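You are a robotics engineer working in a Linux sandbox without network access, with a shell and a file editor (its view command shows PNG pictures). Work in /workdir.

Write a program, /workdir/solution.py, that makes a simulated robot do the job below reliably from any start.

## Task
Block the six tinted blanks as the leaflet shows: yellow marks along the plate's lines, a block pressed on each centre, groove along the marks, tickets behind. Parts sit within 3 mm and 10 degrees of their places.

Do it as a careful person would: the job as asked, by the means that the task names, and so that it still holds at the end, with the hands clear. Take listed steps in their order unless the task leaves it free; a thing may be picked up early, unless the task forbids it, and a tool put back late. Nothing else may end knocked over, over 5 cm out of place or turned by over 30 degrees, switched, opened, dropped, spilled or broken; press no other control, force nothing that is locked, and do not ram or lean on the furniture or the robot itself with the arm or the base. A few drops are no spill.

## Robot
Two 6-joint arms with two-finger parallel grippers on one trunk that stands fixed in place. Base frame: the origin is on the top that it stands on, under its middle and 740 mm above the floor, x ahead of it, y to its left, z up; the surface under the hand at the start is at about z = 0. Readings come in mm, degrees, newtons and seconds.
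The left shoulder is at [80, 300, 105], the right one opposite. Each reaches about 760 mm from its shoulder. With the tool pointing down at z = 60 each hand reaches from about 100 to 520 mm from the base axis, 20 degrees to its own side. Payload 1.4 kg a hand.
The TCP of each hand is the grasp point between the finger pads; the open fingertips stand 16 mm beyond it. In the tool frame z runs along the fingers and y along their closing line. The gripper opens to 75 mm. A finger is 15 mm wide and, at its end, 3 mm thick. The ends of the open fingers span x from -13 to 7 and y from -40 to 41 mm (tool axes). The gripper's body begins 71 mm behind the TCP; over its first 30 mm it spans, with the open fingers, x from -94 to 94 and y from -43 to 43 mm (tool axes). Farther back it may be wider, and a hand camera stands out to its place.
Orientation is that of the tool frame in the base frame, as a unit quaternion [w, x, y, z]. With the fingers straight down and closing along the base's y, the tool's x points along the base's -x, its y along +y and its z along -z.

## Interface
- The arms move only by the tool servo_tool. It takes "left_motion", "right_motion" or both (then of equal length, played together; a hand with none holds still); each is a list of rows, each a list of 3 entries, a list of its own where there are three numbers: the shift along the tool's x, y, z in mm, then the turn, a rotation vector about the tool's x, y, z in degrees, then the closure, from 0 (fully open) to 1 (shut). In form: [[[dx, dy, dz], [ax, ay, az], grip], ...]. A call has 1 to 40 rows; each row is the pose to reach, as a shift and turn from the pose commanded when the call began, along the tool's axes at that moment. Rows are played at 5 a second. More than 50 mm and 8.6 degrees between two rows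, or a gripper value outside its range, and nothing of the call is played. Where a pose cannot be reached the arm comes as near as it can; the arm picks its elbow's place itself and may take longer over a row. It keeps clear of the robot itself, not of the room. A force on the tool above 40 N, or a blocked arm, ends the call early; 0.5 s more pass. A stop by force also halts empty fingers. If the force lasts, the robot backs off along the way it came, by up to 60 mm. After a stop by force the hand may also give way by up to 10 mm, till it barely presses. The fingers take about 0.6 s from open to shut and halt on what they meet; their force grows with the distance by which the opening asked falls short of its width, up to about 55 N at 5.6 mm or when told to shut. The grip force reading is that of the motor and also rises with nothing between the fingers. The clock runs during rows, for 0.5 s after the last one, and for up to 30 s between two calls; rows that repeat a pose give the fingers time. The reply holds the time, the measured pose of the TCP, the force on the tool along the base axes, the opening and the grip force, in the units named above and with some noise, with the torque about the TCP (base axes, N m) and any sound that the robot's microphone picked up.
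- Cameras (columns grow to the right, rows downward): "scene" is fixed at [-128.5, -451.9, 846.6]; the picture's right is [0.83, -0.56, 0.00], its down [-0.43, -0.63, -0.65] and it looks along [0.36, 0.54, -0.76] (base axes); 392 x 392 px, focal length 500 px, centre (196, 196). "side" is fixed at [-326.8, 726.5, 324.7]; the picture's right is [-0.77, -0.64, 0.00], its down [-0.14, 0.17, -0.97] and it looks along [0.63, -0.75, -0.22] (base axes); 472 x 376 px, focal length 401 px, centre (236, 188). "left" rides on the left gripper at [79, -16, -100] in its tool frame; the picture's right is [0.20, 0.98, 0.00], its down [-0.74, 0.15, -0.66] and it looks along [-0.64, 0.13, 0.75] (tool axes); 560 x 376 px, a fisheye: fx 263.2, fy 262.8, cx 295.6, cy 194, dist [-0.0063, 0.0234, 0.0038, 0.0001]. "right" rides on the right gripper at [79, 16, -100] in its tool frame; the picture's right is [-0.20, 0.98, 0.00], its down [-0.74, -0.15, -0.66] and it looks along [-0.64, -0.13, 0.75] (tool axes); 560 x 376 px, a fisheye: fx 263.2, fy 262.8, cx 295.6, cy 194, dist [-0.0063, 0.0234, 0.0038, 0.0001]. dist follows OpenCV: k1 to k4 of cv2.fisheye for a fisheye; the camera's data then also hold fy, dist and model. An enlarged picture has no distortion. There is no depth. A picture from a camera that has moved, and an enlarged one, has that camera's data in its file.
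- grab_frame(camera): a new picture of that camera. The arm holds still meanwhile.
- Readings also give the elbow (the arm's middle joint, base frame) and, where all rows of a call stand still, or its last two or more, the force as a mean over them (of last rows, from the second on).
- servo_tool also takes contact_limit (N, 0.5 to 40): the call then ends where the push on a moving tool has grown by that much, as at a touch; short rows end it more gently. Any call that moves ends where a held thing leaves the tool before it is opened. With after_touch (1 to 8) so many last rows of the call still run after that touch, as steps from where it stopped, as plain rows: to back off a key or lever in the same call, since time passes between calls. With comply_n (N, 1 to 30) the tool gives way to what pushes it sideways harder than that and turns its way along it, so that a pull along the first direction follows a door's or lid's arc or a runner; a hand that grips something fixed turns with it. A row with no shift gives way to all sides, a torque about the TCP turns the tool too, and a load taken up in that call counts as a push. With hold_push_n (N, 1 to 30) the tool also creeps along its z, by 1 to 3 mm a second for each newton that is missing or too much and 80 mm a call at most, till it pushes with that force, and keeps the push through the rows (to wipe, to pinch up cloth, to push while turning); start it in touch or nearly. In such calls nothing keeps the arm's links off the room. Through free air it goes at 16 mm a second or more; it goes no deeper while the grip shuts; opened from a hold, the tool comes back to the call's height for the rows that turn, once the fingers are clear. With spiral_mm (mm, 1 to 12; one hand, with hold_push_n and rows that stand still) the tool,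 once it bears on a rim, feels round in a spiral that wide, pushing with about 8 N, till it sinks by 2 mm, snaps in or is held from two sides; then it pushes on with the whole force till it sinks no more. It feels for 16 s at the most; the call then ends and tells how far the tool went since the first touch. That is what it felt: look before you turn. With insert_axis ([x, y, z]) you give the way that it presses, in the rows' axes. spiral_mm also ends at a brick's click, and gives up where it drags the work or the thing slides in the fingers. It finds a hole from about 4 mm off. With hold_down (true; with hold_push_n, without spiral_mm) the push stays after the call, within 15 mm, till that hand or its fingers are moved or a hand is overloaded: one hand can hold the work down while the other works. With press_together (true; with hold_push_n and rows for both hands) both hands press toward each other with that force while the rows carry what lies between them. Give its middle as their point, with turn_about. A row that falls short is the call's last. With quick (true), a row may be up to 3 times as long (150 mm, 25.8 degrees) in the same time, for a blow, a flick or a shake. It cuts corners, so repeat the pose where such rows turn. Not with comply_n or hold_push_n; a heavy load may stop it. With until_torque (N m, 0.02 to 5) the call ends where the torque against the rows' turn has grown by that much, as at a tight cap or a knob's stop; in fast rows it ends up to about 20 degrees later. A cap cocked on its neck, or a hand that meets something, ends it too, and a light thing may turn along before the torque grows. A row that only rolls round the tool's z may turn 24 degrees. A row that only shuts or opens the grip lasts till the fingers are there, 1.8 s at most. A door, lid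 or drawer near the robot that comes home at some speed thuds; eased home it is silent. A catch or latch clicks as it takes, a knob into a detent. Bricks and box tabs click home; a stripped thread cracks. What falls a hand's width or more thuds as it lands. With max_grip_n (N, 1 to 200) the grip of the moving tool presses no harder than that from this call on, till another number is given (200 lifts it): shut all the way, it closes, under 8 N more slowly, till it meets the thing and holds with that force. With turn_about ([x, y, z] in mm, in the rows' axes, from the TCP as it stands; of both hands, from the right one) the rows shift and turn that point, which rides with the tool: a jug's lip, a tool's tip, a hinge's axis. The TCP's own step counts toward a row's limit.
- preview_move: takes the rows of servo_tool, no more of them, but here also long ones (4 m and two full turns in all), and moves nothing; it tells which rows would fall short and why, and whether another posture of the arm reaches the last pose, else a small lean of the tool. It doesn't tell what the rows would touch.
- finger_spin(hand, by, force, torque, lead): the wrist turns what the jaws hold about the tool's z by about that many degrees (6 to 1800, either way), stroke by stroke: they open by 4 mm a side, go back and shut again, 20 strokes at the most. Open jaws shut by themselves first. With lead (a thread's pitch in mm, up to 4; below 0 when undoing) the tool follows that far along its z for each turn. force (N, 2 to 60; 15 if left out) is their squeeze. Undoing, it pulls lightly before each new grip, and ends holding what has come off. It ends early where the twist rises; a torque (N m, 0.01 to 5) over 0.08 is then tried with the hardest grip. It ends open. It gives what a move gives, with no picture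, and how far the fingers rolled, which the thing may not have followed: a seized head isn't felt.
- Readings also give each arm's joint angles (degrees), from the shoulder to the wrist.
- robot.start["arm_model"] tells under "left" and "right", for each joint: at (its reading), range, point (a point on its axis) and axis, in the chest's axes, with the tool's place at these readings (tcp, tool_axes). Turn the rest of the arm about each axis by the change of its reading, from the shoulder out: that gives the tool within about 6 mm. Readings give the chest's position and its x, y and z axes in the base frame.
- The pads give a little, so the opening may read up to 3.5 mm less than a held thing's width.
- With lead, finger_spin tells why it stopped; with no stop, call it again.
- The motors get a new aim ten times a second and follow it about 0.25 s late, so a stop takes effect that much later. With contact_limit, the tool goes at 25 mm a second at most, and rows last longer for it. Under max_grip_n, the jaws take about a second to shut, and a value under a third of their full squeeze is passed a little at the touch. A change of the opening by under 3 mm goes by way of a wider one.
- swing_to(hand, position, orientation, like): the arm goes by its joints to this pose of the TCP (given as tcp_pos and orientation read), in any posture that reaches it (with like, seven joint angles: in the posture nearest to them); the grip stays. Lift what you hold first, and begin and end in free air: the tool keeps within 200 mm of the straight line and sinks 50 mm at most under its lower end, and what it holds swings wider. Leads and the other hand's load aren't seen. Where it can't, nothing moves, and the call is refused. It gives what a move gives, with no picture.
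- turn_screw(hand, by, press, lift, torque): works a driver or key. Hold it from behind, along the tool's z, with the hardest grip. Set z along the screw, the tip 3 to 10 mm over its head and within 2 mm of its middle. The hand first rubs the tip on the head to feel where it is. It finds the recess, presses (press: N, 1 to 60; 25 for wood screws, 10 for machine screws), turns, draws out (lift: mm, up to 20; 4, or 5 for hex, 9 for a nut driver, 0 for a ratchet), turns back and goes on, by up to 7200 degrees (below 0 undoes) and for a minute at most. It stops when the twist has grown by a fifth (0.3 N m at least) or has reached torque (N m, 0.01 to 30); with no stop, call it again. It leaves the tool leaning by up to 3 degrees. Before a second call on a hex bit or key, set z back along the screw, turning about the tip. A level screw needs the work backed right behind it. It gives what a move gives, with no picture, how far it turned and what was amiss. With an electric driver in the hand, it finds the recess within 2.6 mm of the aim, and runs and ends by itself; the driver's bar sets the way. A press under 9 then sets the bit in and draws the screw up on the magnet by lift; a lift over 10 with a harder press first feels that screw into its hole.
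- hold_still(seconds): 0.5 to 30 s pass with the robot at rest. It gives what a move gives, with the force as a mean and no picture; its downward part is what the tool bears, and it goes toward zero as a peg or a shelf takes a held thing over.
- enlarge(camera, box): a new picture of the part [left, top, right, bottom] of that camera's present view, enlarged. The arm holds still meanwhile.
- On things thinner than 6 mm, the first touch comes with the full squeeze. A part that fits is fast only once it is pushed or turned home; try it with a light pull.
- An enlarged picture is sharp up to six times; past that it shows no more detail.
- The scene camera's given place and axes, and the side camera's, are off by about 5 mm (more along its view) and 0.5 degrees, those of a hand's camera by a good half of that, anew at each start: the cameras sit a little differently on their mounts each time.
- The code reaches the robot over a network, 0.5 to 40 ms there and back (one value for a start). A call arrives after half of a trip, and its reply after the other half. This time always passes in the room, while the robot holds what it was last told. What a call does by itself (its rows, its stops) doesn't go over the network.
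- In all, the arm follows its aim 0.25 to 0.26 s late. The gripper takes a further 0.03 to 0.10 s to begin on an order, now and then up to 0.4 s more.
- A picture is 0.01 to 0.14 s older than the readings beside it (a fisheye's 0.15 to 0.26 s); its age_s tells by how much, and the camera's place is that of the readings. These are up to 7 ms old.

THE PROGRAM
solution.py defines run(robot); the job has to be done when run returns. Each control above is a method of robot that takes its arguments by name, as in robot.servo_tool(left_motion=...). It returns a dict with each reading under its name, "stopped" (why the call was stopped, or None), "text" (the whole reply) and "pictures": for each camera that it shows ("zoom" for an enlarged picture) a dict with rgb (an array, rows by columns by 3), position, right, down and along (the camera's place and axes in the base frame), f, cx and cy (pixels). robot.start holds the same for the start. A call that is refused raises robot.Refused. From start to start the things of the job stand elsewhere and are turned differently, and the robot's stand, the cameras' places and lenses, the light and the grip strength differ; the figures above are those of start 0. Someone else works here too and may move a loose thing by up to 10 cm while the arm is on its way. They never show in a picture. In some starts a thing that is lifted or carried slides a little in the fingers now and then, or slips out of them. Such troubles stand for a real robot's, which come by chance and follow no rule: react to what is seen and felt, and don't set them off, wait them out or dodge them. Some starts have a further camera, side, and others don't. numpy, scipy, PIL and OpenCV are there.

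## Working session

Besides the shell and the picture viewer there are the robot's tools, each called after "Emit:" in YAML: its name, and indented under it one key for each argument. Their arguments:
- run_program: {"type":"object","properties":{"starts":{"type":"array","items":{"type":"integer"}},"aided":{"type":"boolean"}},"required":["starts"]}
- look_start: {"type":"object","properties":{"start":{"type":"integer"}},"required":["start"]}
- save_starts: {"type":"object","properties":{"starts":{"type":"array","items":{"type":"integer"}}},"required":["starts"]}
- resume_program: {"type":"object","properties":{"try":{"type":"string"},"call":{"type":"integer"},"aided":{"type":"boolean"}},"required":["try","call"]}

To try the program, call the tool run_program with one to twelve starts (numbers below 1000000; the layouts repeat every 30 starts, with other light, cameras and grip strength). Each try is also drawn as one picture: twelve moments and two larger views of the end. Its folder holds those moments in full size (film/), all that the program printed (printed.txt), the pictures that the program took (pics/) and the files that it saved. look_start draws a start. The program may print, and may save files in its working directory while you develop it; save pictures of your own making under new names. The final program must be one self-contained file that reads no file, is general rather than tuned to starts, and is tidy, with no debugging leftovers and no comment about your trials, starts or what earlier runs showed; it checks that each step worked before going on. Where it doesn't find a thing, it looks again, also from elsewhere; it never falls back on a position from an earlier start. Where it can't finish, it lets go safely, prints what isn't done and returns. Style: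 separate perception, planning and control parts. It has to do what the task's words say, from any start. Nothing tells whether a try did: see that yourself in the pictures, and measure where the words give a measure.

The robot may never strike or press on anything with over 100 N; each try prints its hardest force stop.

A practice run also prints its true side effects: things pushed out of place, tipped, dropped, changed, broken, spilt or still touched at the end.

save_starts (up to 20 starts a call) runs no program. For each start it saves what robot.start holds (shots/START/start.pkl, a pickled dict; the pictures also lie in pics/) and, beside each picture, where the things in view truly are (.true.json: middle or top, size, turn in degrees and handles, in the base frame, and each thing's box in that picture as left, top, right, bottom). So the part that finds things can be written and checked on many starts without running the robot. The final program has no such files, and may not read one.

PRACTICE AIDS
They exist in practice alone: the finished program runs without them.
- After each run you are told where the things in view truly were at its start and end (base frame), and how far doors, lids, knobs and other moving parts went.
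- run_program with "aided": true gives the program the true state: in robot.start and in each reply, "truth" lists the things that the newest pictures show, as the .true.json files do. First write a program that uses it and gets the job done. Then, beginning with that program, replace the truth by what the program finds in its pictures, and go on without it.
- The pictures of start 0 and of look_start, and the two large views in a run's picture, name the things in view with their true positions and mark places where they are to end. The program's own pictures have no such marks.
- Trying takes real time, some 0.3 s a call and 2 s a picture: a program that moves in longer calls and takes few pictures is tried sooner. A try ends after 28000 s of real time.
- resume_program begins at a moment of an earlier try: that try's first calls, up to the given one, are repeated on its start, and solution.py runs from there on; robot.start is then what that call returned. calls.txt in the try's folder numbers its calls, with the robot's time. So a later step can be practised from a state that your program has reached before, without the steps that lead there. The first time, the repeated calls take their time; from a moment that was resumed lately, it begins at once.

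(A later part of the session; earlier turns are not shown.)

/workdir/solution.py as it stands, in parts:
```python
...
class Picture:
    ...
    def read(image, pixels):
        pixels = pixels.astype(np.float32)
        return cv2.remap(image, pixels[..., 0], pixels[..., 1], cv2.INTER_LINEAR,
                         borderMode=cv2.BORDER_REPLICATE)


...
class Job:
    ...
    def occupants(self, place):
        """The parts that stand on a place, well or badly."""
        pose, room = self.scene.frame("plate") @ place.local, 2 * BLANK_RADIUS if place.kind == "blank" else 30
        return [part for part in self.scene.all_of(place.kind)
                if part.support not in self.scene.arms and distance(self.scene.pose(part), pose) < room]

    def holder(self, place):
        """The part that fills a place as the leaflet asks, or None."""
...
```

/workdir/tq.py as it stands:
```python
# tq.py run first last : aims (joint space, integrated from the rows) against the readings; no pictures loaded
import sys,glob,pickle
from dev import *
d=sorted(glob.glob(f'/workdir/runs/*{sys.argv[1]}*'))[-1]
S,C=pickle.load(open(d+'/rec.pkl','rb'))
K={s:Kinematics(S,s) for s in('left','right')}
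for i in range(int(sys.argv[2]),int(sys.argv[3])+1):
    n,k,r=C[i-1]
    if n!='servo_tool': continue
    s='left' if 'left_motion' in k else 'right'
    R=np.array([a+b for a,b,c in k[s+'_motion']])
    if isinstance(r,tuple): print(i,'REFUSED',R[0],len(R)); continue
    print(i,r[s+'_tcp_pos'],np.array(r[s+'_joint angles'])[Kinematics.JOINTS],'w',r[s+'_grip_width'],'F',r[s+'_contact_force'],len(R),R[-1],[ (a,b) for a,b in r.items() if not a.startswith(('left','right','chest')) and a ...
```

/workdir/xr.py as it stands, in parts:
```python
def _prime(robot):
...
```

```bash
cd /workdir && cat src/40_plan.py src/50_control.py
```

```text
# ======================================================================================
# Planning
# ======================================================================================

JOINT_ROOM = 3.0          # degrees to keep from the joints' ends


def upright(point, heading, lean):
    """A hand at a point, fingers down, then leaning by so much toward a heading."""
    return shift(*point) @ turn(Z, heading) @ turn(Y, -lean) @ DOWN


def raised(arm, pose, height):
    """The posture over a pose at a height, leaning outward as far as the reach demands."""
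    x, y, _ = pose[:3, 3]
    sideways = turn(Z, arm.kinematics.azimuth((x, y)))[:3, 1]
    options = [shift(x, y, height) @ turn(sideways, -lean) @ shift(*-pose[:3, 3]) @ pose
               for lean in (0, 1, *range(2, 46, 2))]
    postures, room = arm.solve(options)
    return postures[np.argmax(np.minimum(room, JOINT_ROOM - 1))]


def route(arm, goal, detour=0.0):
    """Postures from where the arm is to a pose, by way of a height that clears the bench.

    With a detour the hand draws in by so much before it goes across.
    """
    start, load = arm.pose, arm.load
    safe = 135.0 if load and load.kind == "ticket" else 100.0
    if distance(start, goal) < 12 and np.linalg.norm(untwist(inverse(start) @ goal)[3:]) < 10:
        safe = max(start[2, 3], goal[2, 3])

    def column(pose):
        heights = np.linspace(pose[2, 3], max(safe, pose[2, 3]), 2 + int(max(0, safe - pose[2, 3]) / 20))
        return [raised(arm, pose, height) for height in heights]

    def drawn_in(pose):
        outward = pose[:2, 3] - arm.kinematics.base[:2]
        pull = np.clip(np.linalg.norm(outward) - 250, 0, detour)
        return raised(arm, shift(*-pull * unit(outward)) @ pose, max(safe, pose[2, 3]))

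    up, down = column(start)[1:], column(goal)[::-1]
    stops = [up[-1], *map(drawn_in, (start, goal) if detour else ()), down[0]]
    across = np.concatenate([np.linspace(a, b, 2 + int(np.abs(b - a).max() / 12))[1:]
                             for a, b in zip(stops, stops[1:])])[:-1]
    across = [posture if pose[2, 3] > safe - 3 else raised(arm, pose, safe)
              for posture, pose in zip(across, arm.forward(across))]
    return up + across + down


def viewpoint(arm, point, away, swing=0.0):
    """A pose from which the camera sees a point clear of the fingers, or None."""
    heading = arm.kinematics.azimuth(point) + swing
    sight = arm.mount[:3, 3] + away * unit([-0.45, 0.12 * arm.sign, 1])
    poses = [upright(point, heading, lean) @ shift(*-sight) for lean in range(0, 41, 4)]
    room = arm.solve(poses)[1]
    return next((pose for pose, free in zip(poses, room) if free > JOINT_ROOM and pose[2, 3] > 95), None)


def parking(arm, work_y):
    """A drawn-in pose clear of the other hand's work, and no farther out, where a wall may be."""
    base = arm.kinematics.base
    outward = np.clip(arm.sign * (work_y - base[1]) + 300, 0, 160)
    heading = arm.sign * np.degrees(np.arcsin(outward / 190))
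    return upright(carry(flat(*base[:2], heading), (190, 0, 150)), heading, 0)


@dataclass
class Handling:
    """How a kind of part is held. Heights are over the part's underside."""

    width: float             # between the pads
    opening: float           # of the fingers, to go round it
    squeeze: float           # newtons
    contact: float           # height of the middle of the pads' touch
    tips: float              # height of the fingertips
    slack: float             # by how much the grasp may be off, sideways or in height
    bend: float              # of the elbow, below which it gets hard to set the part down exactly
    headings: tuple          # of the hand about the part, each with its cost
    flips: tuple = (0, 180)  # the turns in its place that count as right
    offsets: tuple = (0,)    # of the grasp along the part's x
    sways: tuple = (0,)      # by which it can lean about its x in a slot


HANDLING = {
    "blank": Handling(55.0, 67.0, 30.0, 2.7, -6.0, 2.8, 65, tuple(
        (quarter + skew, abs(skew) / 8) for quarter in range(0, 360, 90) for skew in (0, -8, 8))),
    "block": Handling(15.0, 28.0, 55.0, 10.0, 5.3, 2.2, 80, tuple((heading, 0) for heading in range(0, 360, 15))),
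    "ticket": Handling(1.1, 14.0, 30.0, 41.0, 32.0, 2.5, 75, ((0, 0), (180, 0)),
                       flips=(0,), offsets=(0, -10, 10, -20, 20), sways=(0, -2.7, 2.7)),
}
HOVER = 25.0


@dataclass
class Plan:
    cost: float
    arm: object
    grip: np.ndarray         # the hand in the part's frame
    flip: np.ndarray         # the part in its place's frame


@lru_cache(maxsize=None)
def grips(kind):
    """The ways to hold a kind of part: the hand's poses in the part's frame, and their costs."""
    how, poses, costs = HANDLING[kind], [], []
    for (heading, cost), offset, lean in itertools.product(how.headings, how.offsets, range(-15, 36, 5)):
        across = lean / 15 if kind == "block" else -1.0
        sine, cosine = np.sin(np.radians(lean)), np.cos(np.radians(lean))
        corner = max((7 - across) * sine, (-5 - across) * sine)
        along = FINGER_END - (how.contact - how.tips - corner) / cosine
        poses.append(upright((offset, 0, how.contact), heading, lean) @ shift(-across, 0, -along))
        costs.append(cost + abs(offset) / 10 + (lean / (14 if lean > 0 else 7)) ** 2)
    return np.array(poses), np.array(costs)


def turned_alike(poses, pose, degrees):
    return np.einsum("nij,ij->n", poses[:, :3, :3], pose[:3, :3]) > 1 + 2 * np.cos(np.radians(degrees))


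def is_tight(arm, poses):
    """Which poses are like one at which the hand is known to come too near the robot's body."""
    tight = np.zeros(len(poses), bool)
    for pose in arm.tight:
        tight |= turned_alike(poses, pose, 7) & (np.linalg.norm((poses - pose)[:, :3, 3], axis=1) < 20)
    return tight


def reach_costs(arm, poses, bend=45):
    """What it costs an arm to work at each pose and just over it; infinite out of reach.

    It is dear to stretch the arm, and to bring the hand near the robot's own body.
    """
    postures, room = arm.solve(poses)
    room = np.minimum(room, arm.solve(shift(z=HOVER / 2) @ poses)[1])
    stretch = np.maximum(0, bend - postures[:, Kinematics.ELBOW]) / 15
    camera = (arm.kinematics.forward(postures) @ arm.mount)[:, :2, 3] - arm.kinematics.base[:2]
    cramp = np.maximum(0, 100 - np.linalg.norm(camera, axis=1)) / 6
    costs = np.maximum(0, 10 - room) / 4 + stretch ** 2 + cramp ** 2 + 20 * is_tight(arm, poses)
    return np.where(room > JOINT_ROOM, costs, np.inf)


def crowding_cost(pose, opening, obstacles):
    """What it costs to have a hand at a pose among the obstacles; infinite if they touch."""
    gap = np.inf
    for solid in hand_solids(opening) + [CAMERA_BRACKET]:
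        solid = solid.at(pose)
        low, high = solid.wire.min(axis=0) - 10, solid.wire.max(axis=0) + 10
        for other in obstacles:
            if (other.wire.max(axis=0) > low).all() and (other.wire.min(axis=0) < high).all():
                gap = min(gap, solid.gap(other))
    return np.maximum(0, 8 - gap) ** 2 / 8 if gap > 1.5 else np.inf


def plan_transfer(scene, part, goal, arms, ignore, failed):
    """The cheapest way to take a part to a goal, or None. It shuns the grasps that failed."""
    source, how = scene.pose(part), HANDLING[part.kind]
    poses, costs = grips(part.kind)
    costs = costs + sum(3.0 * turned_alike(source @ poses, pose, 25) for pose in failed)
    options = []
    for arm, angle in itertools.product(arms, how.sways):
        sway = shift(z=SLOT_DEPTH) @ turn(X, angle) @ shift(z=-SLOT_DEPTH)
        picking = costs + abs(angle) + reach_costs(arm, source @ sway @ poses) + (0 if arm.side == "left" else 1)
        usable = np.isfinite(picking)
        for flip in [turn(Z, yaw) @ sway for yaw in how.flips] if usable.any() else ():
            total = picking[usable] + reach_costs(arm, goal @ flip @ poses[usable], how.bend)
            options += [(Plan(cost, arm, sway @ grip, flip), goal @ flip @ grip)
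                        for cost, grip in zip(total, poses[usable])]
    obstacles, best = scene.obstacles(but=(part, *ignore)), None
    for plan, end in sorted(options, key=lambda option: option[0].cost):
        if plan.cost >= (best.cost if best else np.inf):
            break
        plan.cost += sum(crowding_cost(pose, how.opening, obstacles) for pose in (source @ plan.grip, end))
        if plan.cost < (best.cost if best else np.inf):
            best = plan
    return best


# ======================================================================================
# Control
# ======================================================================================

def reported_pose(reply, side):
    pose = shift(*reply[f"{side}_tcp_pos"])
    pose[:3, :3] = Rotation.from_quat(np.roll(reply[f"{side}_orientation"], -1)).as_matrix()
    return pose


class Arm:
    """One arm. Poses are true ones: the errors that the scene has found turn them into readings.

    The joints are springs with friction, so each is aimed a little past where it is to stop.
    By how much is learnt on the way, as a sag plus the friction against the motion.
    """

    FRICTION = np.array([0.23, 0.33, 0.55, 0.62, 0.45, 0.38])      # degrees, to begin with
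    FRICTION_BY_REACH = np.array([0, 0.0016, 0, 0, 0, 0])          # degrees more for each mm
    STIFFNESS = np.array([1.4, 1.4, 1.4, 0.25, 0.18, 0.18])        # N m per degree
    FULL_OPENING = 75.0

    def __init__(self, robot, side, scene):
        self.robot, self.side, self.scene = robot, side, scene
        self.sign = 1 if side == "left" else -1
        self.kinematics = Kinematics(robot.start, side)
        self.mount = (inverse(reported_pose(robot.start, side))
                      @ Picture(robot.start["pictures"][side]).pose)
        self.calibrated, self.closure, self.slipped = False, 0.0, False
        self.adrift = False      # whether the pose that the robot was last told is in doubt
        self.tight = []          # poses that leave the hand too little room by the robot's body
        self.sag, self.friction = np.zeros(6), self.FRICTION
        self.note(robot.start)
        self.aimed = self.joints
        scene.add_arm(self)

    @property
    def pose(self):
        return self.scene.frame(self.side)

    @property
    def errors(self):
        return self.scene.state[Scene.SLOTS[self.side]]

    @property
    def load(self):
        return next((part for part in self.scene.parts if part.support == self.side), None)

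    def note(self, reply):
        """Takes in a reply's readings."""
        angles = np.array(reply[f"{self.side}_joint angles"])[Kinematics.JOINTS]
        self.joints = self.kinematics.solve(reported_pose(reply, self.side), seed=angles)[0][0]
        self.opening = reply[f"{self.side}_grip_width"]
        self.force = np.array(reply.get(f"{self.side}_mean force", reply[f"{self.side}_contact_force"]))

    def forward(self, joints):
        return self.kinematics.forward(joints, self.errors)

    def solve(self, poses):
        return self.kinematics.solve(poses, self.errors)

    def rates(self, joints, point):
        return self.kinematics.rates(joints, point, self.errors)

    def between(self, start, end, pace):
        """The postures after start up to end, one for each row at this pace."""
        step = untwist(inverse(self.kinematics.forward(start)) @ self.kinematics.forward(end))
        turned = max(np.linalg.norm(step[3:]), np.abs(end - start).max())
        count = 1 + int(max(np.linalg.norm(step[:3]) / 32, turned / 6) / pace)
        return np.linspace(start, end, count + 1)[1:]

    def rows(self, aims):
        """The hand's motion through these aims of the joints, as the robot takes it."""
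        to_tool = inverse(self.kinematics.forward(self.aimed))
        steps = [untwist(to_tool @ pose) for pose in self.kinematics.forward(aims)]
        return {f"{self.side}_motion": [[step[:3].tolist(), step[3:].tolist(), self.closure] for step in steps]}

    def meets_robot(self, postures):
        """The robot's own word on whether the arm would meet it: on the way, and at the end."""
        postures = postures[::-(1 + len(postures) // 40)][::-1]
        try:
            word = self.robot.preview_move(**self.rows(postures))["text"]
        except self.robot.Refused:
            return False, False
        return "would meet" in word, "would meet" in word and f" {len(postures)} (" in word

    def has_room(self, pose):
        """Whether the robot's body leaves room to work at a pose. It notes a pose with too little."""
        if is_tight(self, pose[None])[0] or not self.meets_robot(route(self, shift(z=-12) @ pose))[1]:
            return True
        self.tight.append(pose)
        return False

    def aim(self, aims, **options):
        """Plays one row for each aim of the joints, or several where one would be too long."""
        aims = np.clip(aims, *(self.kinematics.limits + (0.2, -0.2)).T)
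        aims = np.concatenate([self.between(*pair, pace=1.3) for pair in zip([self.aimed, *aims], aims)])
        for first in range(0, len(aims), 22):
            batch, before = aims[first:first + 22], self.joints
            try:
                reply = self.robot.servo_tool(**self.rows(batch), **options)
            except self.robot.Refused as refusal:
                raise Setback(f"a move of the {self.side} arm was refused: {refusal}") from None
            self.note(reply)
            moved = np.abs(self.joints - before).max()
            self.scene.loosen(self.side, np.full(6, min(0.15, moved) + min(0.25, 0.006 * moved)))
            trouble = reply["stopped"] or next((key for key in reply if "out of reach" in key), None)
            self.aimed = self.joints if trouble else batch[-1]
            if trouble:
                self.slipped |= "left the tool" in trouble
                self.adrift = "now the measured one" not in trouble
                raise Setback(f"the {self.side} arm stopped: {trouble}")

    def moor(self):
        """After a move that fell short, tells the robot to be at the pose that it reads."""
        if self.adrift:
            joints, pose = self.joints, self.kinematics.forward(self.joints)
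            orientation = np.roll(Rotation.from_matrix(pose[:3, :3]).as_quat(), 1)
            with suppress(self.robot.Refused):
                self.note(self.robot.swing_to(hand=self.side, position=pose[:3, 3].tolist(),
                                              orientation=orientation.tolist(),
                                              like=np.insert(joints, 2, 0).tolist()))
                self.aimed, self.adrift = joints, False

    def follow(self, postures, pace=1.0, free=True):
        """Moves the joints through the postures. A slow move in free air teaches how they lag."""
        aims, here, run = [], self.joints, np.zeros(6)
        for posture in postures:
            change = (posture - here) * (np.abs(posture - here) > 0.12)
            run = np.where(run * change < 0, change, run + change)
            reach = distance(self.kinematics.forward(posture), shift(*self.kinematics.base))
            friction = self.friction + reach * self.FRICTION_BY_REACH
            aims += list(self.between(here, posture, pace) + self.sag + np.sign(run) * friction)
            here = posture
        self.aim(aims + [aims[-1]])
        if free and pace < 1:
            short = np.clip(here - self.joints, -1, 1) * (np.abs(run) > 1.2)
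            self.sag = np.clip(self.sag + 0.1 * short, -0.4, 0.4)
            self.friction = np.clip(self.friction + 0.04 * short * np.sign(run),
                                    self.FRICTION - 0.2, self.FRICTION + 0.4)

    def move(self, pose, **manner):
        """Goes straight to a pose nearby, leaning where the reach demands it."""
        here = self.pose
        step = untwist(inverse(here) @ pose)
        shares = np.linspace(0, 1, 2 + int(np.linalg.norm(step[:3]) / 24))[1:]
        poses = [here @ twist(share * step) for share in shares]
        self.follow([raised(self, pose, pose[2, 3]) for pose in poses], **manner)

    def travel(self, pose):
        """Goes up, across over everything on the bench, and down to a pose."""
        self.moor()
        for detour in (0, 100, 250):
            postures = route(self, pose, detour)
            if not self.meets_robot(postures)[0]:
                self.follow(postures)
                return self.moor()
        raise Setback(f"the robot itself is in the way of its {self.side} arm")

    def trim(self, pose, point):
        """The turns of shoulder and wrist that take a point of the hand where it is at a pose.

        They also bring the hand's heading there. Base and elbow stay: their steps are coarse.
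        """
        used, turns = [Kinematics.SHOULDER, *Kinematics.WRIST], np.zeros(6)
        for _ in range(3):
            here = self.forward(self.joints + turns)
            spin = Rotation.from_matrix(pose[:3, :3] @ here[:3, :3].T).as_rotvec()
            error = np.r_[carry(pose, point) - carry(here, point), spin[2]]
            rates = self.rates(self.joints + turns, carry(here, point))[np.ix_(used, [0, 1, 2, 5])]
            turns[used] += np.degrees(np.linalg.solve(rates.T, error))
        return turns

    def misaim(self, pose, point):
        """By about how many mm each wrist joint keeps a point of the hand from a pose."""
        return self.trim(pose, point) * (0, 0, 0, 4.3, 3.0, 0.6)

    def poise(self, pose, point, height):
        """Goes to the posture from which the shoulder alone lowers a point of the hand to a pose."""
        postures, room = self.solve(pose)
        if room[0] < 0.5:
            raise Setback(f"the {self.side} hand cannot reach the pose that it needs")
        lever = self.rates(postures[0], carry(pose, point))[Kinematics.SHOULDER, 2]
        postures[0, Kinematics.SHOULDER] += np.degrees(height / lever)
        self.follow(postures, pace=0.4)

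    def nudge(self, pose, point, within, height=None):
        """Taps the wrist joints until the shoulder alone can take a point of the hand to a pose.

        A joint jumps when it breaks free, so it gets short taps that grow until it moves.
        With a height, the point is kept about that far over the pose meanwhile.
        """
        rest, extra, last = self.joints + self.sag, np.zeros(6), np.zeros(6)
        for _ in range(8):
            if height and (carry(self.pose, point) - carry(pose, point))[2] < 0.6 * height:
                self.level(shift(z=height) @ pose, point)
                rest = self.joints + self.sag
            turns = np.clip(self.trim(pose, point), -0.55, 0.55) * (np.abs(self.misaim(pose, point)) > within)
            if not turns.any():
                return
            extra *= turns * last > 0
            before, last = self.joints, turns
            rest[Kinematics.WRIST] = (before + self.sag)[Kinematics.WRIST]
            self.aim([rest, rest + 2 * turns + np.sign(turns) * (self.friction + 0.15 + extra), rest + turns])
            extra += 0.2 * (np.abs(self.joints - before) < 0.4 * np.abs(turns))

    def swing(self, pose, point):
        """Raises or lowers a point of the hand to its height at a pose, by the shoulder alone."""
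        turns = self.trim(pose, point) * np.eye(6)[Kinematics.SHOULDER]
        self.follow([self.joints + turns], pace=0.12, free=False)

    def swing_on(self, pose, point):
        """Carries a swing on to a pose's height. The shoulder's lag is taken up, so this is exact."""
        turns = self.trim(pose, point) * np.eye(6)[Kinematics.SHOULDER]
        aims = self.between(self.aimed, self.aimed + turns, pace=0.12)
        self.aim([*aims, aims[-1]])

    def level(self, pose, point):
        """Swings, a little farther each time, until a point of the hand is at its height at a pose."""
        beyond = 0.0
        for _ in range(4):
            short = (carry(pose, point) - carry(self.pose, point))[2]
            if abs(short) < 1.3:
                return
            beyond = beyond + 1.5 * np.sign(short) if beyond * short > 0 else 0.5 * np.sign(short)
            self.swing(shift(z=beyond) @ pose, point)

    def push(self, force, point, seconds=0.4):
        """Winds up the joints so that a point of the hand presses straight down. Zero eases off."""
        torques = -force * self.rates(self.joints, carry(self.pose, point))[:, 2] / 1000
        aims = np.linspace(self.aimed, self.joints + self.sag + torques / self.STIFFNESS, 5)[1:]
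        self.aim([*aims] + [aims[-1]] * round(5 * seconds))

    def set_opening(self, opening):
        """The fingers take this opening during the next move."""
        self.closure = float(np.clip(1 - opening / self.FULL_OPENING, 0, 1))

    def grip(self, opening, **options):
        self.set_opening(opening)
        self.slipped = False
        self.aim([self.joints + self.sag] * 3, **options)
```

```bash
cd /workdir && cat src/36_eyes.py; cat xr.py; cat devwrap.py; cat devlog.py
```

```text
KNOWN_SHARE, NEW_SHARE = 0.54, 0.68       # of its edges that a known part, and a new one, has to show

# How far a part may be from where it is thought to be, along and about its own axes.
STANDING_SPREADS = {"blank": (3, 3, 0.6, 0.5, 0.5, 8), "block": (3, 3, 0.6, 3, 3, 8),
                    "ticket": (1.5, 1, 1.5, 2, 0.5, 1)}
HELD_SPREADS = {"blank": [(3, 3, 3, 3, 3, 3), (6, 6, 6, 8, 8, 8)],
                "block": [(5, 5, 5, 3, 3, 3), (7, 7, 7, 8, 8, 8)],
                "ticket": [(1.8, 0.5, 1.5, 0.8, 3, 0.8), (4, 0.5, 4, 0.8, 4, 0.8), (6, 1, 6, 2, 9, 2)]}
TICKET_STANDS = ([("left board", flat(x, HOLDER_Y, -90, BOARD_TOP)) for x in BOARD_HOLDERS]
                 + [("plate", flat(SLOT_X, y, -90, PLATE_TOP)) for y in COLUMNS.values()])


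def between_pads(local, kind, contact):
    """A part's pose in the hand, once the pads have centred it and squared its sides."""
    if kind == "ticket":
        spin = Rotation.align_vectors([Y * np.sign(local[1, 1])], [local[:3, 1]])[0]
    else:
        spin = Rotation.align_vectors([local[:3, 2] * (1, 0, 1)], [local[:3, 2]])[0]
    squared = twist(np.r_[carry(local, contact * Z) * (1, 0, 1), 0, 0, 0])
    squared[:3, :3] = spin.as_matrix() @ local[:3, :3]
    return squared @ shift(z=-contact)


def near_face(view, pose):
    """The pose of a ticket's face toward the camera, or None where it is seen nearly edge-on."""
    toward = unit(carry(inverse(pose), view.eye) - 30 * Z)[1]
    return pose @ shift(y=np.sign(toward) * TICKET_THICKNESS / 2) if abs(toward) > 0.17 else None


def trace_ticket(view, stand, part=None):
    """The upright pose and the redness of a ticket that leans in a slot; None where unknown.

    Its redness counts only where its face shows, with the label paler than the card.
    """
    pose = best_trace(view, TICKET, [stand @ turn(X, lean) for lean in (0, -3.5, 3.5)],
                      STANDING_SPREADS["ticket"], part)
    if pose is None:
        return None, None
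    face = near_face(view, pose)
    if face is None:
        return stand, None
    card, label = (view.colours(carry(face, points), part) for points in (TICKET_TINT, TICKET_LABEL))
    if min(len(card), len(label)) < 10 or shade(label[len(label) // 4]) - shade(card[3 * len(card) // 4]) < 0.2:
        return stand, None
    rise = (inverse(stand) @ pose)[2, 3]
    return stand @ shift(z=rise * (abs(rise) > 3)), redness_of(card)


def trace_standing(view, kind, model, guesses, part=None):
    """The level pose and the redness of a part at about one of the guesses; None where unknown."""
    if kind == "ticket":
        return trace_ticket(view, guesses[0], part)
    pose = best_trace(view, model, guesses, STANDING_SPREADS[kind], part)
    if pose is None:
        return None, None
    level = flat(*pose[:2, 3], yaw_of(pose), guesses[0][2, 3])
    return level, redness_of(view.colours(carry(level, BLANK_TINT), part)) if kind == "blank" else 0.0


def trace_held(view, part, hand):
    """The pose of a part between the fingers, or None.

    It may have slid, so a wider search counts too, where it does clearly better.
    """
    local = between_pads(part.local, "ticket", TICKET_HEIGHT - 9) if part.kind == "ticket" else part.local
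    best, needed = None, KNOWN_SHARE
    for spread in HELD_SPREADS[part.kind]:
        pose, share = view.trace(part.model, hand @ local, spread, part)
        if share > needed:
            best, needed = pose, share + 0.05
    return best


class Eyes:
    """Takes the pictures and keeps the scene up to date with them."""

    def __init__(self, robot, scene):
        self.robot, self.scene = robot, scene

    def fixed_view(self, camera):
        picture = Picture(self.robot.grab_frame(camera=camera)["pictures"][camera])
        return View(picture, picture.pose, [])

    def grab(self, arm):
        picture = Picture(self.robot.grab_frame(camera=arm.side)["pictures"][arm.side])
        if not arm.calibrated and not arm.load and arm.opening > 60:
            self.calibrate(arm, picture)
        return picture

    def zoom(self, view, arm, points):
        """A closer view of these points, taken from where the view was."""
        wide, pixels = view.picture, view.pixels(points)
        size = np.array([wide.width, wide.height])
        half = np.clip(np.ptp(pixels, axis=0).max() / 2 + 16, 45, size.min() / 2)
        middle = np.clip((pixels.min(axis=0) + pixels.max(axis=0)) / 2, half, size - half)
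        box = np.r_[middle - half, middle + half].round().astype(int).tolist()
        close = Picture(self.robot.enlarge(camera=arm.side, box=box)["pictures"]["zoom"], wide.tone)
        return View(close, view.pose @ inverse(wide.pose) @ close.pose, view.solids)

    def calibrate(self, arm, picture):
        """Finds how the camera sits on its hand, by the outline of the open fingers."""
        def mount(state):
            return shift(*state[:3]) @ arm.mount @ twist(np.r_[0, 0, 0, state[3:]])

        edges = finger_edges(arm.opening, arm.sign)
        close = self.zoom(View(picture, arm.mount, []), arm, edges.point).picture
        fit = Tracer(close, lambda state: edges.at(inverse(mount(state))), np.zeros(6),
                     np.diag(np.square([3.5] * 3 + [0.3] * 3))).fit()
        if fit.share > 0.7:
            arm.mount, arm.calibrated = mount(fit.state), True

    def find_fixture(self, arm, name, centre):
        """Makes out a fixture where it is known to be, or else near a point. Tells whether it did."""
        picture = self.grab(arm)
        if name in self.scene.fixtures and self.scene.align(arm, picture, name):
            return True
        match, place = spot_fixture(self.scene.view(arm, picture), name, centre)
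        return match > 0.2 and self.scene.anchor(name, place, arm, picture)

    def look(self, arm):
        """A view by a hand's camera, with the hand's true pose brought up to date."""
        for _ in range(2):
            picture = self.grab(arm)
            if self.scene.align(arm, picture):
                return self.scene.view(arm, picture)
        raise Setback(f"the {arm.side} camera cannot make out the plate or a board")

    def close_on(self, view, arm, parts):
        points = [carry(self.scene.pose(part), part.model.edges.point) for part in parts]
        return self.zoom(view, arm, np.concatenate(points))

    def follow(self, arm, *parts):
        """Looks, and measures anew these parts, held or standing. Each has to be near its place."""
        parts, view = [part for part in parts if part], self.look(arm)
        close = self.close_on(view, arm, parts)
        for part in parts:
            if not self.measure(close, part):
                raise Setback(f"the {part} is not where it was", part)

    def still_there(self, arm, part):
        return self.measure(self.close_on(self.look(arm), arm, [part]), part)

    def measure(self, view, part):
        """Traces a known part anew. Tells whether it shows about where it was."""
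        if part.support in self.scene.arms:
            pose = trace_held(view, part, self.scene.frame(part.support))
        else:
            pose, _ = trace_standing(view, part.kind, part.model, [self.scene.pose(part)], part)
        if pose is not None:
            self.scene.put(part, pose, part.support)
        return pose is not None

    def discover(self, view, arm, centre, half):
        """Adds to the scene the parts that stand within half of a point and are not yet known."""
        searches = [("blank", None, BLANK, darkness, BLANK_RADIUS, BLANK_RIM)]
        searches += [("block", colour, model, block_colour(colour), 11, 7) for colour, model in BLOCKS.items()]
        for kind, colour, model, measure, radius, height in searches:
            for spot in spot_discs(view, centre, half, 22, measure, radius):
                for point in self.footings(view, np.r_[spot, 22], height):
                    if self.is_known(kind, point):
                        break
                    guesses = [flat(*point[:2], yaw, point[2]) for yaw in range(0, 180, 20)]
                    if self.identify(view, arm, kind, colour, model, guesses):
                        break
        for name, local in TICKET_STANDS:
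            if name in self.scene.fixtures:
                pose = self.scene.frame(name) @ local
                shows = view.sees(carry(pose, [(x, 0, 45) for x in (-25, 0, 25)]), only=self.scene.arms)
                if distance(pose, shift(*centre)) < half and shows.all() and near_face(view, pose) is not None:
                    if not self.is_known("ticket", pose[:3, 3]):
                        self.identify(view, arm, "ticket", None, TICKET, [pose])

    def footings(self, view, spot, height):
        """Where a part could stand that shows at a spot, this high over its underside."""
        levels = np.arange(31.0, -1, -0.5)
        shares = (levels + height - view.eye[2]) / (spot[2] - view.eye[2])
        points = view.eye[:2] + shares[:, None] * (spot - view.eye)[:2]
        floors = self.scene.floors(points)
        return np.c_[points, floors][(floors >= levels) & (floors < levels + 0.5)]

    def is_known(self, kind, point):
        """Whether a known part stands so near a point that no other of its kind could be there."""
        within = {"blank": 45, "block": 17, "ticket": 15}[kind]
        return any(distance(self.scene.pose(part), shift(*point)) < within for part in self.scene.all_of(kind))

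    def identify(self, view, arm, kind, colour, model, guesses):
        """Looks closely at a place, and adds the part if it is there."""
        close = self.zoom(view, arm, carry(guesses[0], model.edges.point))
        pose, redness = trace_standing(close, kind, model, guesses)
        if pose is None and kind == "blank":
            pose, redness = trace_standing(close, kind, BLOCKED_BLANK, guesses)
        if redness is None or self.is_known(kind, pose[:3, 3]):
            return False
        part = Part(kind, colour, model, "plate", pose, redness)
        self.scene.put(part, pose)
        self.scene.add_part(part)
        view.solids += [(part, solid.at(pose)) for solid in model.solids]
        return True

def _prime(robot):
    S=dict(robot.start);S['pictures']={}
    for side in ('left','right'):
        r=robot.servo_tool(**{side+'_motion':[[[0,0,0],[0,0,0],0.0]]*4})
    for side in ('left','right'):
        g=robot.grab_frame(camera=side);S['pictures'][side]=g['pictures'][side]
    S.update({k:v for k,v in r.items() if k!='pictures'})
    robot.start=S


# ---- development wrapper
import pickle as _pk, traceback as _tb, time as _tm
def _pack(r):
    if not isinstance(r,dict): return r
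    r=dict(r)
    if r.get('pictures'): r['pictures']={k:{**p,'rgb':None} for k,p in r['pictures'].items()}
    return r
class _Rec:
    def __init__(s, robot):
        s._r=robot; s.start=robot.start; s.Refused=robot.Refused; s.calls=[]; s.notes=[]
    def __getattr__(s, name):
        f=getattr(s._r,name)
        def g(**kw):
            try: r=f(**kw)
            except s.Refused as e:
                s.calls.append((name,kw,('refused',str(e)))); raise
            s.calls.append((name,kw,_pack(r))); return r
        return g
_run=run
def run(robot):
    np.set_printoptions(precision=2,suppress=True,linewidth=200)
    rec=_Rec(robot)
    try: _run(rec)
    except Exception: print(_tb.format_exc()[-1200:])
    open("log.txt","w").write("\n".join(_LOG)+"\n")
    _pk.dump((_pack(robot.start),rec.calls),open('rec.pkl','wb'))


# ---- development log
_LOG=[]
def _tilt(p): return np.degrees(np.arccos(np.clip(p[2,2],-1,1)))
def _f(v,n=1): return '['+' '.join(f'{x:.{n}f}' for x in np.ravel(v))+']'
def _log(*a): _LOG.append(' '.join(map(str,a)))
def _wrap(cls,name,after=None,before=None):
    f=getattr(cls,name)
    def g(self,*a,**k):
        if before: before(self,*a,**k)
        try: r=f(self,*a,**k)
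        except Setback as e:
            if not getattr(e,'seen',0): _log(f'!! setback #{_ncall()}',e); e.seen=1
            raise
        if after: after(self,r,*a,**k)
        return r
    setattr(cls,name,g)
_G={'goal':None,'fit':None,'al':'','grip':None}
def _ncall():
    r=_G['robot']; return len(r.calls) if 'calls' in r.__dict__ else r.i
_wrap(Eyes,'__init__',lambda s,r,robot,sc:_G.update(robot=robot))
_wrap(Tracer,'polish',lambda s,r,*a:_G.update(fit=r))
_wrap(View,'trace',lambda s,r,*a:_G.update(share=r[1],best=max(_G.get('best',0),r[1])))
_wrap(Scene,'_trace_fixtures',lambda s,r,*a:_G['tf'].append(r[0].share if r[1] else 9))
_wrap(Scene,'align',lambda s,r,arm,p,*a:_G.update(al=f"al {max(_G['tf']):.2f}") or (r or _log(f'  #{_ncall()} align failed',_G['al'])),lambda *a:_G.update(tf=[]))
_wrap(Job,'review',None,lambda s,p:_log(f'!! REVIEW #{_ncall()}',[x.name for x in p]))
_wrap(Scene,'anchor',lambda s,r,n,pl,*a:_log('anchor',f'#{_ncall()}',n,r,_G['al'],_f(pl,0),_f(s.state[s.SLOTS[n]])))
def _meas(s,r,v,part):
    P=s.scene.pose(part);t=f"   #{_ncall()} {_G['al']} {part.kind} {_G['best']:.2f}"+(f" d{_f(_G['fit'].state)}" if np.abs(_G['fit'].state[:3]).max()>1.5 or not r else "")
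    try:
        if part.support in s.scene.arms and _G['goal']:
            a=s.scene.arms[part.support];t+=f" miss{_f(untwist(inverse(_G['goal']())@P))} F{_f(a.force,0)}"
        elif part.support in s.scene.arms: t+=f" w{s.scene.arms[part.support].opening} held{_f(carry(part.local,(0,0,HANDLING[part.kind].contact)))}"
        elif _G['grip'] is not None:
            a=_G['arm'];t+=f" hand{_f(np.r_[(a.pose-P@_G['grip'])[:3,3],untwist(inverse(P@_G['grip'])@a.pose)[3:]])}"
        elif part is not _G.get('part') and _G['goal']:
            if r and np.abs(_G['fit'].state[:3]).max()<1.5 and _G['share']>.7: return
        elif _G['goal']: t+=f" AT{_f(untwist(inverse(_G['goal']())@P)[[0,1,5]])}"
    except Exception as e: t+=repr(e)
    _log(t)
_wrap(Eyes,'measure',_meas,lambda *a:_G.update(best=0))
_wrap(Eyes,'identify',lambda s,r,v,a,k,c,m,g:_log('  id',f'#{_ncall()}',k,_f(g[0][:3,3],0),f"{s.scene.parts[-1].colour} {s.scene.parts[-1].redness:.2f}" if r else 'NO',f"{_G['best']:.2f}"),lambda *a:_G.update(best=0))
_wrap(Eyes,'calibrate',lambda s,r,a,p:_log('cal',a.side,a.calibrated,_f(_G['fit'].state),f"{_G['fit'].share:.2f}"))
_wrap(Handler,'pick',lambda s,r,p,pl:_G.update(grip=None),lambda s,p,pl:(_G.update(goal=None,grip=pl.grip,arm=pl.arm,part=p),_log(f"PICK #{_ncall()}",p,pl.arm.side,f"lean {180-_tilt(pl.grip):.0f} cost {pl.cost:.1f}",_f(s.scene.pose(p)[:3,3],0),'sag',_f(pl.arm.sag),'fr',_f(pl.arm.friction))))
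_wrap(Arm,'poise',lambda s,r,*a:_log('    poise',_f(s.joints,0)))
_wrap(Handler,'leave',lambda s,r,*a:_G.update(goal=None))
_wrap(Handler,'place',None,lambda s,a,g,*b:_G.update(goal=g,grip=None))
_wrap(Arm,'aim')
_wrap(Eyes,'follow')
_wrap(Arm,'push',lambda s,r,f,*a,**k:f and _log(f'  #{_ncall()} push',round(f),_f(s.force)))
def _nb(s,p,pt,w,*h): _G['nb']=(_ncall(),s.misaim(p,pt))
_wrap(Arm,'nudge',lambda s,r,p,pt,w,*h:_log(f"    nudge {_ncall()-_G['nb'][0]}x",_f(_G['nb'][1][3:]),'->',_f(s.misaim(p,pt)[3:])),_nb)
_wrap(Handler,'put_back',None,lambda s,a,o:_log(f'PUT BACK #{_ncall()}'))
_wrap(Job,'inspect',None,lambda s:(_G.update(goal=None,grip=None),_log(f'INSPECT #{_ncall()}')))
_wrap(Job,'take_stock',None,lambda s,*h:(_G.update(goal=None,grip=None),s.scene.missing() and _log(f'STOCK #{_ncall()}',s.scene.missing(),_f(h,0))))
_wrap(Job,'finish',lambda s,r:_log('END',f'#{_ncall()}',[p.name for st in s.steps for p in st if not s.holder(p)],*[f"\n  {p} {p.support} {_f(np.r_[p.local[:3,3],yaw_of(p.local)])}" for p in s.scene.parts]))
for _n in ('pick','place','steer','insert','press'): _wrap(Handler,_n)
_wrap(Eyes,'look')
def _so(s,p,pt): _G['so']=(carry(s.pose,pt)-carry(p,pt))[2]
_wrap(Arm,'swing_on',lambda s,r,p,pt:_log(f"    on {_G['so']:.1f} -> {(carry(s.pose,pt)-carry(p,pt))[2]:.1f}"),_so)
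_wrap(Arm,'has_room',lambda s,r,p:r or _log(f'!! TIGHT #{_ncall()}',s.side,_f(p[:3,3],0)))
_wrap(Arm,'meets_robot',lambda s,r,p:r[0] and _log(f'!! MEETS #{_ncall()}',s.side,r,_f(s.forward(p[-1])[:3,3],0)))
_wrap(Arm,'moor',None,lambda s:s.adrift and _log(f'!! MOOR #{_ncall()}',s.side))
```

```bash
cd /workdir && grep -n "#4[89][0-9]\|#5[012][0-9]" runs/041_start372/log.txt | head -40; cat runs/041_start372/printed.txt; tail -20 runs/041_start372/log.txt; cat bp.py
```

```text
178:   #488 al 0.83 block 0.72 miss[1.9 0.3 12.4 -0.5 -1.4 0.1] F[2 3 0]
180:   #498 al 0.81 block 0.71 miss[2.1 -3.4 11.9 -1.4 -1.5 -0.0] F[-0 1 -0]
182:   #504 al 0.79 block 0.71 miss[1.0 -1.0 11.5 -0.8 -1.3 0.1] F[1 0 2]
183:   #507 al 0.80 block 0.71 miss[0.7 -0.5 5.8 -0.2 -0.9 0.0] F[-0 0 0]
185:  #509 push 24 [0.0 0.1 23.0]
186:   #515 al 0.86 block 0.93 d[-1.7 -3.0 -0.2 -2.6 3.4 -6.0] AT[-1.7 -3.0 -6.1]
187:!! REVIEW #515 ['the block on the back brown blank']
188:STOCK #515 ['block', 'ticket'] []
189:  id #520 block [627 -19 0] NO 0.00
190:  id #521 block [394 32 30] blue 0.00 0.98
191:  id #522 ticket [454 115 10] NO 0.26
192:  id #523 ticket [454 -45 10] NO 0.34
193:  id #528 blank [560 339 0] NO 0.00
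194:  id #529 ticket [392 289 8] green -0.47 0.99
Looking again for the block on the back brown blank
Looking again for the block on the back brown blank
Looking again for the block on the back brown blank
Not done: the block on the back brown blank
   #806 al 0.88 block 0.91
   #807 al 0.88 blank 0.99
   #808 al 0.88 block 0.98
   #809 al 0.88 ticket 1.00
END #811 ['the block on the back brown blank'] 
  grey blank plate [39.9 80.5 22.0 89.8] 
  brown blank plate [-40.6 0.7 22.0 89.8] 
  green blank plate [-39.1 -80.6 22.0 88.9] 
  red block plate [-40.4 79.7 30.0 90.1] 
  red block plate [-40.1 -80.6 30.0 -90.9] 
  red block plate [-40.4 0.4 30.0 90.5] 
  brown blank plate [40.3 1.4 22.0 -91.5] 
  green blank plate [39.9 -81.2 22.0 90.1] 
  grey blank plate [-40.2 78.7 22.0 89.9] 
  blue block plate [39.9 79.6 30.0 90.5] 
  blue block plate [39.9 -81.1 30.0 -89.1] 
  green ticket plate [100.0 -80.0 10.0 -90.0] 
  grey ticket plate [100.0 80.0 10.0 -90.0] 
  brown ticket plate [100.0 0.0 10.0 -90.0] 
  blue block plate [42.8 -0.9 30.0 84.1]
# bp.py prefixes : per block placement, what the joints did between the last look and the release
import sys,glob,pickle,re
from dev import *
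rows=[]
for p in sys.argv[1:]:
  for d in sorted(glob.glob(f'/workdir/runs/{p}*')):
    try: S,C=pickle.load(open(d+'/rec.pkl','rb'));L=open(d+'/log.txt').read().split('\n')
    except Exception: continue
    K={s:Kinematics(S,s) for s in('left','right')}
    for j,l in enumerate(L):
        if l.startswith('PICK'): pick=l
        m=re.match(r'  #(\d+) push 24',l)
        if not m: continue
        i=int(m[1]);miss=[x for x in L[j-3:j] if 'miss[' in x]
        at=[x for x in L[j:j+6] if 'block' in x and 'AT[' in x]
        if not miss or not at: continue
        miss=np.array(re.search(r'miss\[(.*?)\]',miss[-1])[1].split(),float);at=np.array(re.search(r'AT\[(.*?)\]',at[0])[1].split(),float)
        s='left' if 'left_motion' in C[i-1][1] else 'right'
        idx=[k for k in range(i-8,i+3) if C[k-1][0]=='servo_tool']
        a=idx.index(i);before,sw,pr,ez=[C[k-1][2] for k in idx[a-2:a+2]]
        q=[K[s].solve(readpose(r,s),seed=np.array(r[s+'_joint angles'])[Kinematics.JOINTS])[0][0] for r in(before,sw,pr,ez)]
        P=[carry(readpose(r,s),(0,0,21)) for r in(before,sw,pr,ez)]
        rows.append(dict(run=d.split('/')[-1],i=i,side=s,miss=miss,at=at,q=np.array(q),P=np.array(P),lean=int(re.search(r'lean (-?\d+)',pick)[1]),F=pr[s+'_contact_force'],Fs=sw[s+'_contact_force'],pick=pick))
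pickle.dump(rows,open('bp.pkl','wb'))
rows.sort(key=lambda r:-np.hypot(*r['at'][:2]))
np.set_printoptions(precision=1,suppress=True,linewidth=220)
for r in rows[:16]+rows[len(rows)//2:len(rows)//2+8]:
    print(r['run'][:3],r['run'][9:],r['i'],r['side'][0],'ln',r['lean'],'AT %.1f'%np.hypot(*r['at'][:2]),'z',r['miss'][2],'q',r['q'][0][1:3].round(),'swing',r['P'][1]-r['P'][0],r['q'][1]-r['q'][0],'press',r['P'][2]-r['P'][1],r['q'][2]-r['q'][1])
```

```bash
cd /workdir && cat > x10.py <<'EOF'

_take=Job.take_stock
def _stock(self,*h):
    _take(self,*h)
    if not getattr(self,'_done',0):
        self._done=1
        for place in self.steps[1]+self.steps[2]:
            if self.holder(place.base) and self.occupants(place):
                place.pressed=True
                if not self.holder(place): place.pressed=False
                print(place.name,place.pressed)
        self.steps[3]=[]
Job.take_stock=_stock
_run0=run
def run(robot):
    _prime(robot)
    _run0(robot)
EOF
cat src/*.py devlog.py devwrap.py xr.py x10.py > solution.py; python3 -c "import ast;ast.parse(open('solution.py').read())"; sed -n 510,520p runs/041_start372/calls.txt | cut -c1-200; python3 tq.py 041_start372 503 514
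```

```text
510 490.3 s servo_tool
511 491.4 s servo_tool
512 492.5 s servo_tool
513 493.7 s servo_tool
514 493.7 s grab_frame
515 494.0 s enlarge
516 494.3 s preview_move
517 494.3 s preview_move
518 496.5 s servo_tool
519 496.5 s grab_frame
520 497.0 s enlarge
505 [395.1, 28.8, 55.7] [44.6 37.5 70.3 53.1 90.1 -1.7] w 13.4 F [-0.4, 0.1, 0.3] 3 [ 6.51 -0.05 13.35 -0.05  1.77 -0.  ] []
508 [394.8, 28.0, 50.1] [44.6 38.3 70.  53.4 90.1 -1.7] w 13.4 F [-3.0, -3.1, 0.6] 4 [ 3.84  0.12  7.84 -0.03  1.11 -0.  ] []
509 [392.3, 25.4, 45.5] [44.7 38.5 70.6 53.6 90.3 -1.7] w 13.4 F [0.0, 0.1, 23.1] 14 [74.03  1.48 47.81 -0.16 16.06 -0.01] []
510 [394.8, 28.6, 50.5] [44.7 38.  70.5 52.9 90.2 -1.6] w 13.4 F [1.4, 0.9, 2.0] 6 [-55.98  -1.91 -74.02   0.4  -16.45   0.19] []
511 [395.4, 27.4, 49.8] [44.6 38.  70.6 52.9 90.3 -1.6] w 17.3 F [-0.3, -1.0, -0.6] 3 [-5.35  0.35 -3.58 -0.09 -1.3  -0.07] []
512 [395.7, 27.0, 49.8] [44.5 38.  70.6 52.9 90.3 -1.6] w 28.5 F [1.3, 0.6, -0.1] 3 [ 0.66 -1.26  0.53  0.08  0.16  0.14] []
513 [395.4, 26.8, 76.0] [44.5 37.7 65.2 58.6 90.4 -1.6] w 28.5 F [-0.4, -0.4, -0.7] 3 [-11.43  -1.04 -34.15   0.19  -1.09   0.09] []
```

Emit:
resume_program:
  try: "041_start372"
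  call: 515

```text
start 372: the program ran to its end; ended at 891 s after 456 calls; force stops 0; side effects: none; picture: runs/042_start372/film.png
truly, at the start (base frame, mm): tinted blank middle [282.0, 213.0, 24.0], turned -50.0 degrees; edging block middle [260.0, 289.0, 16.0], turned -85.0 degrees; tinted blank middle [377.0, -148.0, 24.0], turned -145.0 degrees; edging block middle [187.0, -210.0, 16.0], turned -95.0 degrees; job ticket middle [462.0, 295.0, 33.0], turned -85.0 degrees; tinted blank middle [208.0, -134.0, 24.0], turned -15.0 degrees; edging block middle [305.0, 293.0, 16.0], turned -85.0 degrees; tinted blank middle [366.0, 221.0, 24.0], turned -110.0 degrees; edging block middle [229.0, -232.0, 16.0], turned -144.0 degrees; job ticket middle [497.0, 298.0, 33.0], turned -85.0 degrees; tinted blank middle [451.0, 229.0, 24.0], turned -25.0 degrees; edging block middle [350.0, 297.0, 16.0], turned -85.0 degrees; tinted blank middle [293.0, -141.0, 24.0], turned -75.0 degrees; edging block middle [276.0, -217.0, 16.0], turned -95.0 degrees; job ticket middle [393.0, 289.0, 33.0], turned -85.0 degrees; blank board middle [373.0, 256.0, 11.0], turned -85.0 degrees
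truly, at the end (base frame, mm): tinted blank middle [393.0, 116.0, 26.0], turned -90.0 degrees; edging block middle [312.0, 115.0, 36.0], turned -90.0 degrees; tinted blank middle [313.0, 114.0, 26.0], turned -90.0 degrees; edging block middle [393.0, 115.0, 36.0], turned -90.0 degrees; job ticket middle [463.0, 295.0, 33.0], turned -85.0 degrees; tinted blank middle [392.0, 35.0, 26.0], turned -91.0 degrees; edging block middle [313.0, -45.0, 36.0], turned 88.0 degrees; tinted blank middle [312.0, 36.0, 26.0], turned -90.0 degrees; edging block middle [392.0, -45.0, 36.0], turned 100.0 degrees; job ticket middle [497.0, 298.0, 33.0], turned -85.0 degrees; tinted blank middle [314.0, -45.0, 26.0], turned -91.0 degrees; edging block middle [312.0, 36.0, 36.0], turned -90.0 degrees; tinted blank middle [392.0, -45.0, 26.0], turned -81.0 degrees; edging block middle [392.0, 35.0, 36.0], turned 88.0 degrees; job ticket middle [393.0, 289.0, 33.0], turned -85.0 degrees; blank board middle [373.0, 256.0, 11.0], turned -85.0 degrees
truly, parts that move: teal right temple turns from 0 (shut) to 89 (open) degrees: 0 at the start, 0 to 0 on the way, 0 at the end
the block on the front grey blank True
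the block on the front brown blank True
the block on the front green blank True
the block on the back grey blank True
the block on the back brown blank False
the block on the back green blank False
Looking again for the back green blank
Looking again for the back green blank
Looking again for the back green blank
Looking again for the back green blank
Not done: the back green blank
Not done: the block on the back green blank
```

```bash
cd /workdir && grep -v "^  id" runs/042_start372/log.txt | cut -c1-220 | head -90
```

```text
cal left True [4.1 -3.7 -1.5 -0.1 -0.0 0.1] 0.97
anchor #25 plate True al 0.68 [352 18 3] [353.3 38.0 1.3]
anchor #29 left board True al 0.74 [367 230 6] [365.7 225.7 5.2]
anchor #41 right board True al 0.79 [290 -143 -3] [291.9 -139.0 -4.8]
STOCK #46 ['blank', 'block'] []
PICK #58 blue block left lean 0 cost 0.0 [395 38 30] sag [0.0 0.0 0.0 0.0 0.0 0.0] fr [0.2 0.3 0.6 0.6 0.5 0.4]
   #62 al 0.91 block 0.96 hand[-5.3 0.7 22.8 0.8 0.4 -1.0]
   #66 al 0.87 block 0.98 hand[-2.9 -1.3 0.4 0.2 0.0 -0.3]
    nudge 2x [-1.1 2.8 -0.2] -> [0.0 0.9 -0.3]
   #70 al 0.84 block 0.98 hand[-0.4 0.1 -0.2 -0.6 1.4 -0.6]
   #74 al 0.91 block 1.00 w13.4 held[-0.0 0.2 11.1]
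   #76 al 0.91 blank 0.97
   #82 al 0.93 block 1.00 miss[1.1 -5.8 28.3 -0.1 0.4 -0.5] F[4 -2 0]
    poise [33 29 83 65 87 109]
   #85 al 0.89 block 1.00 miss[2.7 -3.3 11.0 1.7 -0.4 -0.6] F[5 -4 2]
    nudge 7x [-2.6 3.5 0.3] -> [-0.1 0.2 -0.2]
   #94 al 0.84 block 1.00 miss[0.5 2.3 10.3 4.3 1.6 0.6] F[1 -1 0]
    nudge 11x [-0.1 -0.7 -0.3] -> [-0.0 -0.3 -0.3]
   #107 al 0.87 block 1.00 miss[0.8 2.2 11.0 7.4 4.0 0.4] F[1 0 0]
   #110 al 0.85 block 1.00 miss[1.2 -0.5 4.1 6.5 4.6 0.5] F[0 1 0]
    poise [33 30 82 65 87 109]
   #113 al 0.85 block 1.00 miss[4.2 -2.2 7.9 1.3 -0.0 -0.2] F[-3 2 -1]
    nudge 9x [-0.6 4.3 0.2] -> [-0.3 0.3 -0.3]
   #124 al 0.86 block 1.00 miss[-0.2 1.7 8.7 4.5 2.9 0.8] F[-4 2 -2]
    nudge 9x [-1.0 -1.0 -0.5] -> [0.3 -0.2 -0.0]
   #135 al 0.87 block 1.00 miss[0.6 1.3 9.5 7.1 4.0 0.1] F[-2 3 -1]
   #138 al 0.83 block 1.00 miss[1.5 -1.7 1.7 6.3 4.6 -0.1] F[0 1 1]
    poise [33 29 83 65 87 109]
   #141 al 0.86 block 1.00 miss[3.7 -1.4 9.0 1.5 -0.6 -0.5] F[-3 2 -1]
    nudge 5x [-0.2 2.1 0.3] -> [0.3 0.3 0.2]
   #148 al 0.86 block 1.00 miss[0.1 1.9 10.8 3.2 0.8 -0.2] F[1 1 -1]
    nudge 9x [-0.3 -1.2 0.1] -> [0.9 -0.2 0.1]
   #159 al 0.85 block 1.00 miss[1.0 2.5 10.8 4.4 0.9 0.1] F[1 -0 -0]
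   #162 al 0.86 block 1.00 miss[0.9 0.4 3.7 3.6 1.6 -0.0] F[-1 1 0]
    on 6.7 -> 3.2
  #164 push 24 [1.7 -0.7 23.3]
   #170 al 0.92 block 1.00 AT[0.8 0.2 0.3]
PICK #175 blue block right lean 0 cost 1.0 [391 -42 30] sag [0.0 0.0 0.0 0.0 0.0 0.0] fr [0.2 0.3 0.6 0.6 0.5 0.4]
   #180 al 0.82 block 0.95 hand[-1.6 8.7 34.7 -2.5 2.1 -6.3]
   #184 al 0.77 block 0.96 hand[-1.7 1.8 7.8 -0.7 0.6 -1.0]
    nudge 2x [-0.7 2.2 0.6] -> [-0.6 0.4 0.5]
   #192 al 0.74 block 0.97 hand[-1.5 -0.4 2.8 0.1 -0.2 -1.1]
    nudge 1x [-1.1 0.1 0.7] -> [-0.2 -0.1 0.7]
   #199 al 0.76 block 0.95 hand[-1.8 -1.2 1.0 0.5 -0.3 -1.0]
    nudge 1x [-1.6 -0.4 0.6] -> [-0.5 -0.3 0.6]
   #206 al 0.76 block 0.95 hand[-1.7 -1.5 0.5 1.1 -0.5 -1.1]
    nudge 1x [-1.7 -0.6 0.7] -> [0.4 -0.9 0.6]
   #215 al 0.82 block 0.90 d[0.9 2.9 1.2 -4.8 1.3 0.1] w13.4 held[2.7 -3.3 12.7]
   #217 al 0.83 blank 0.34 d[-4.0 0.7 0.1 0.0 -0.0 0.7]
   #221 al 0.82 block 0.89 miss[0.2 0.7 33.8 -0.6 -0.0 0.3] F[-2 -2 -1]
    poise [30 36 69 78 89 94]
   #224 al 0.80 block 0.94 miss[1.0 -2.3 22.3 -2.2 -0.8 -0.1] F[3 2 1]
    on 14.1 -> 1.3
   #228 al 0.71 block 0.94 miss[-0.2 0.5 -0.1 1.0 0.6 0.0] F[-2 -2 1]
  #229 push 24 [0.4 0.5 18.8]
  #230 push 29 [-0.4 -0.1 24.7]
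   #236 al 0.84 block 0.93 AT[1.0 -0.4 -0.6]
!! REVIEW #236 ['the back green blank']
STOCK #236 ['blank', 'block', 'ticket'] []
!! REVIEW #291 ['the back green blank']
STOCK #291 ['blank', 'block', 'ticket'] []
!! REVIEW #320 ['the back green blank']
STOCK #320 ['blank', 'block', 'ticket'] []
!! REVIEW #346 ['the back green blank']
STOCK #346 ['blank', 'block', 'ticket'] []
INSPECT #426
   #431 al 0.87 blank 0.96
   #432 al 0.87 blank 0.97
   #433 al 0.87 block 0.98
   #434 al 0.87 block 1.00
   #439 al 0.85 blank 0.98
   #440 al 0.85 blank 0.97
   #441 al 0.85 block 0.88
   #442 al 0.85 block 1.00
   #447 al 0.88 blank 0.98
   #448 al 0.88 block 0.91
   #449 al 0.88 blank 0.98
   #450 al 0.88 block 0.99
END #452 ['the back green blank', 'the block on the back green blank'] 
  grey blank plate [-40.3 78.8 22.0 89.9] 
  grey blank plate [39.9 80.8 22.0 89.7] 
  red block plate [-40.5 79.8 30.0 90.2] 
  blue block plate [39.8 79.8 30.0 91.2] 
  green blank plate [-39.1 -80.7 22.0 88.8] 
  red block plate [-40.1 -80.7 30.0 89.5] 
  brown blank plate [-40.6 0.9 22.0 89.8] 
  brown blank plate [39.1 -0.1 22.0 88.6] 
  red block plate [-40.5 0.6 30.0 90.4] 
  blue block plate [39.1 -0.6 30.0 -91.0] 
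  green blank plate [39.5 -80.1 22.0 99.5] 
```

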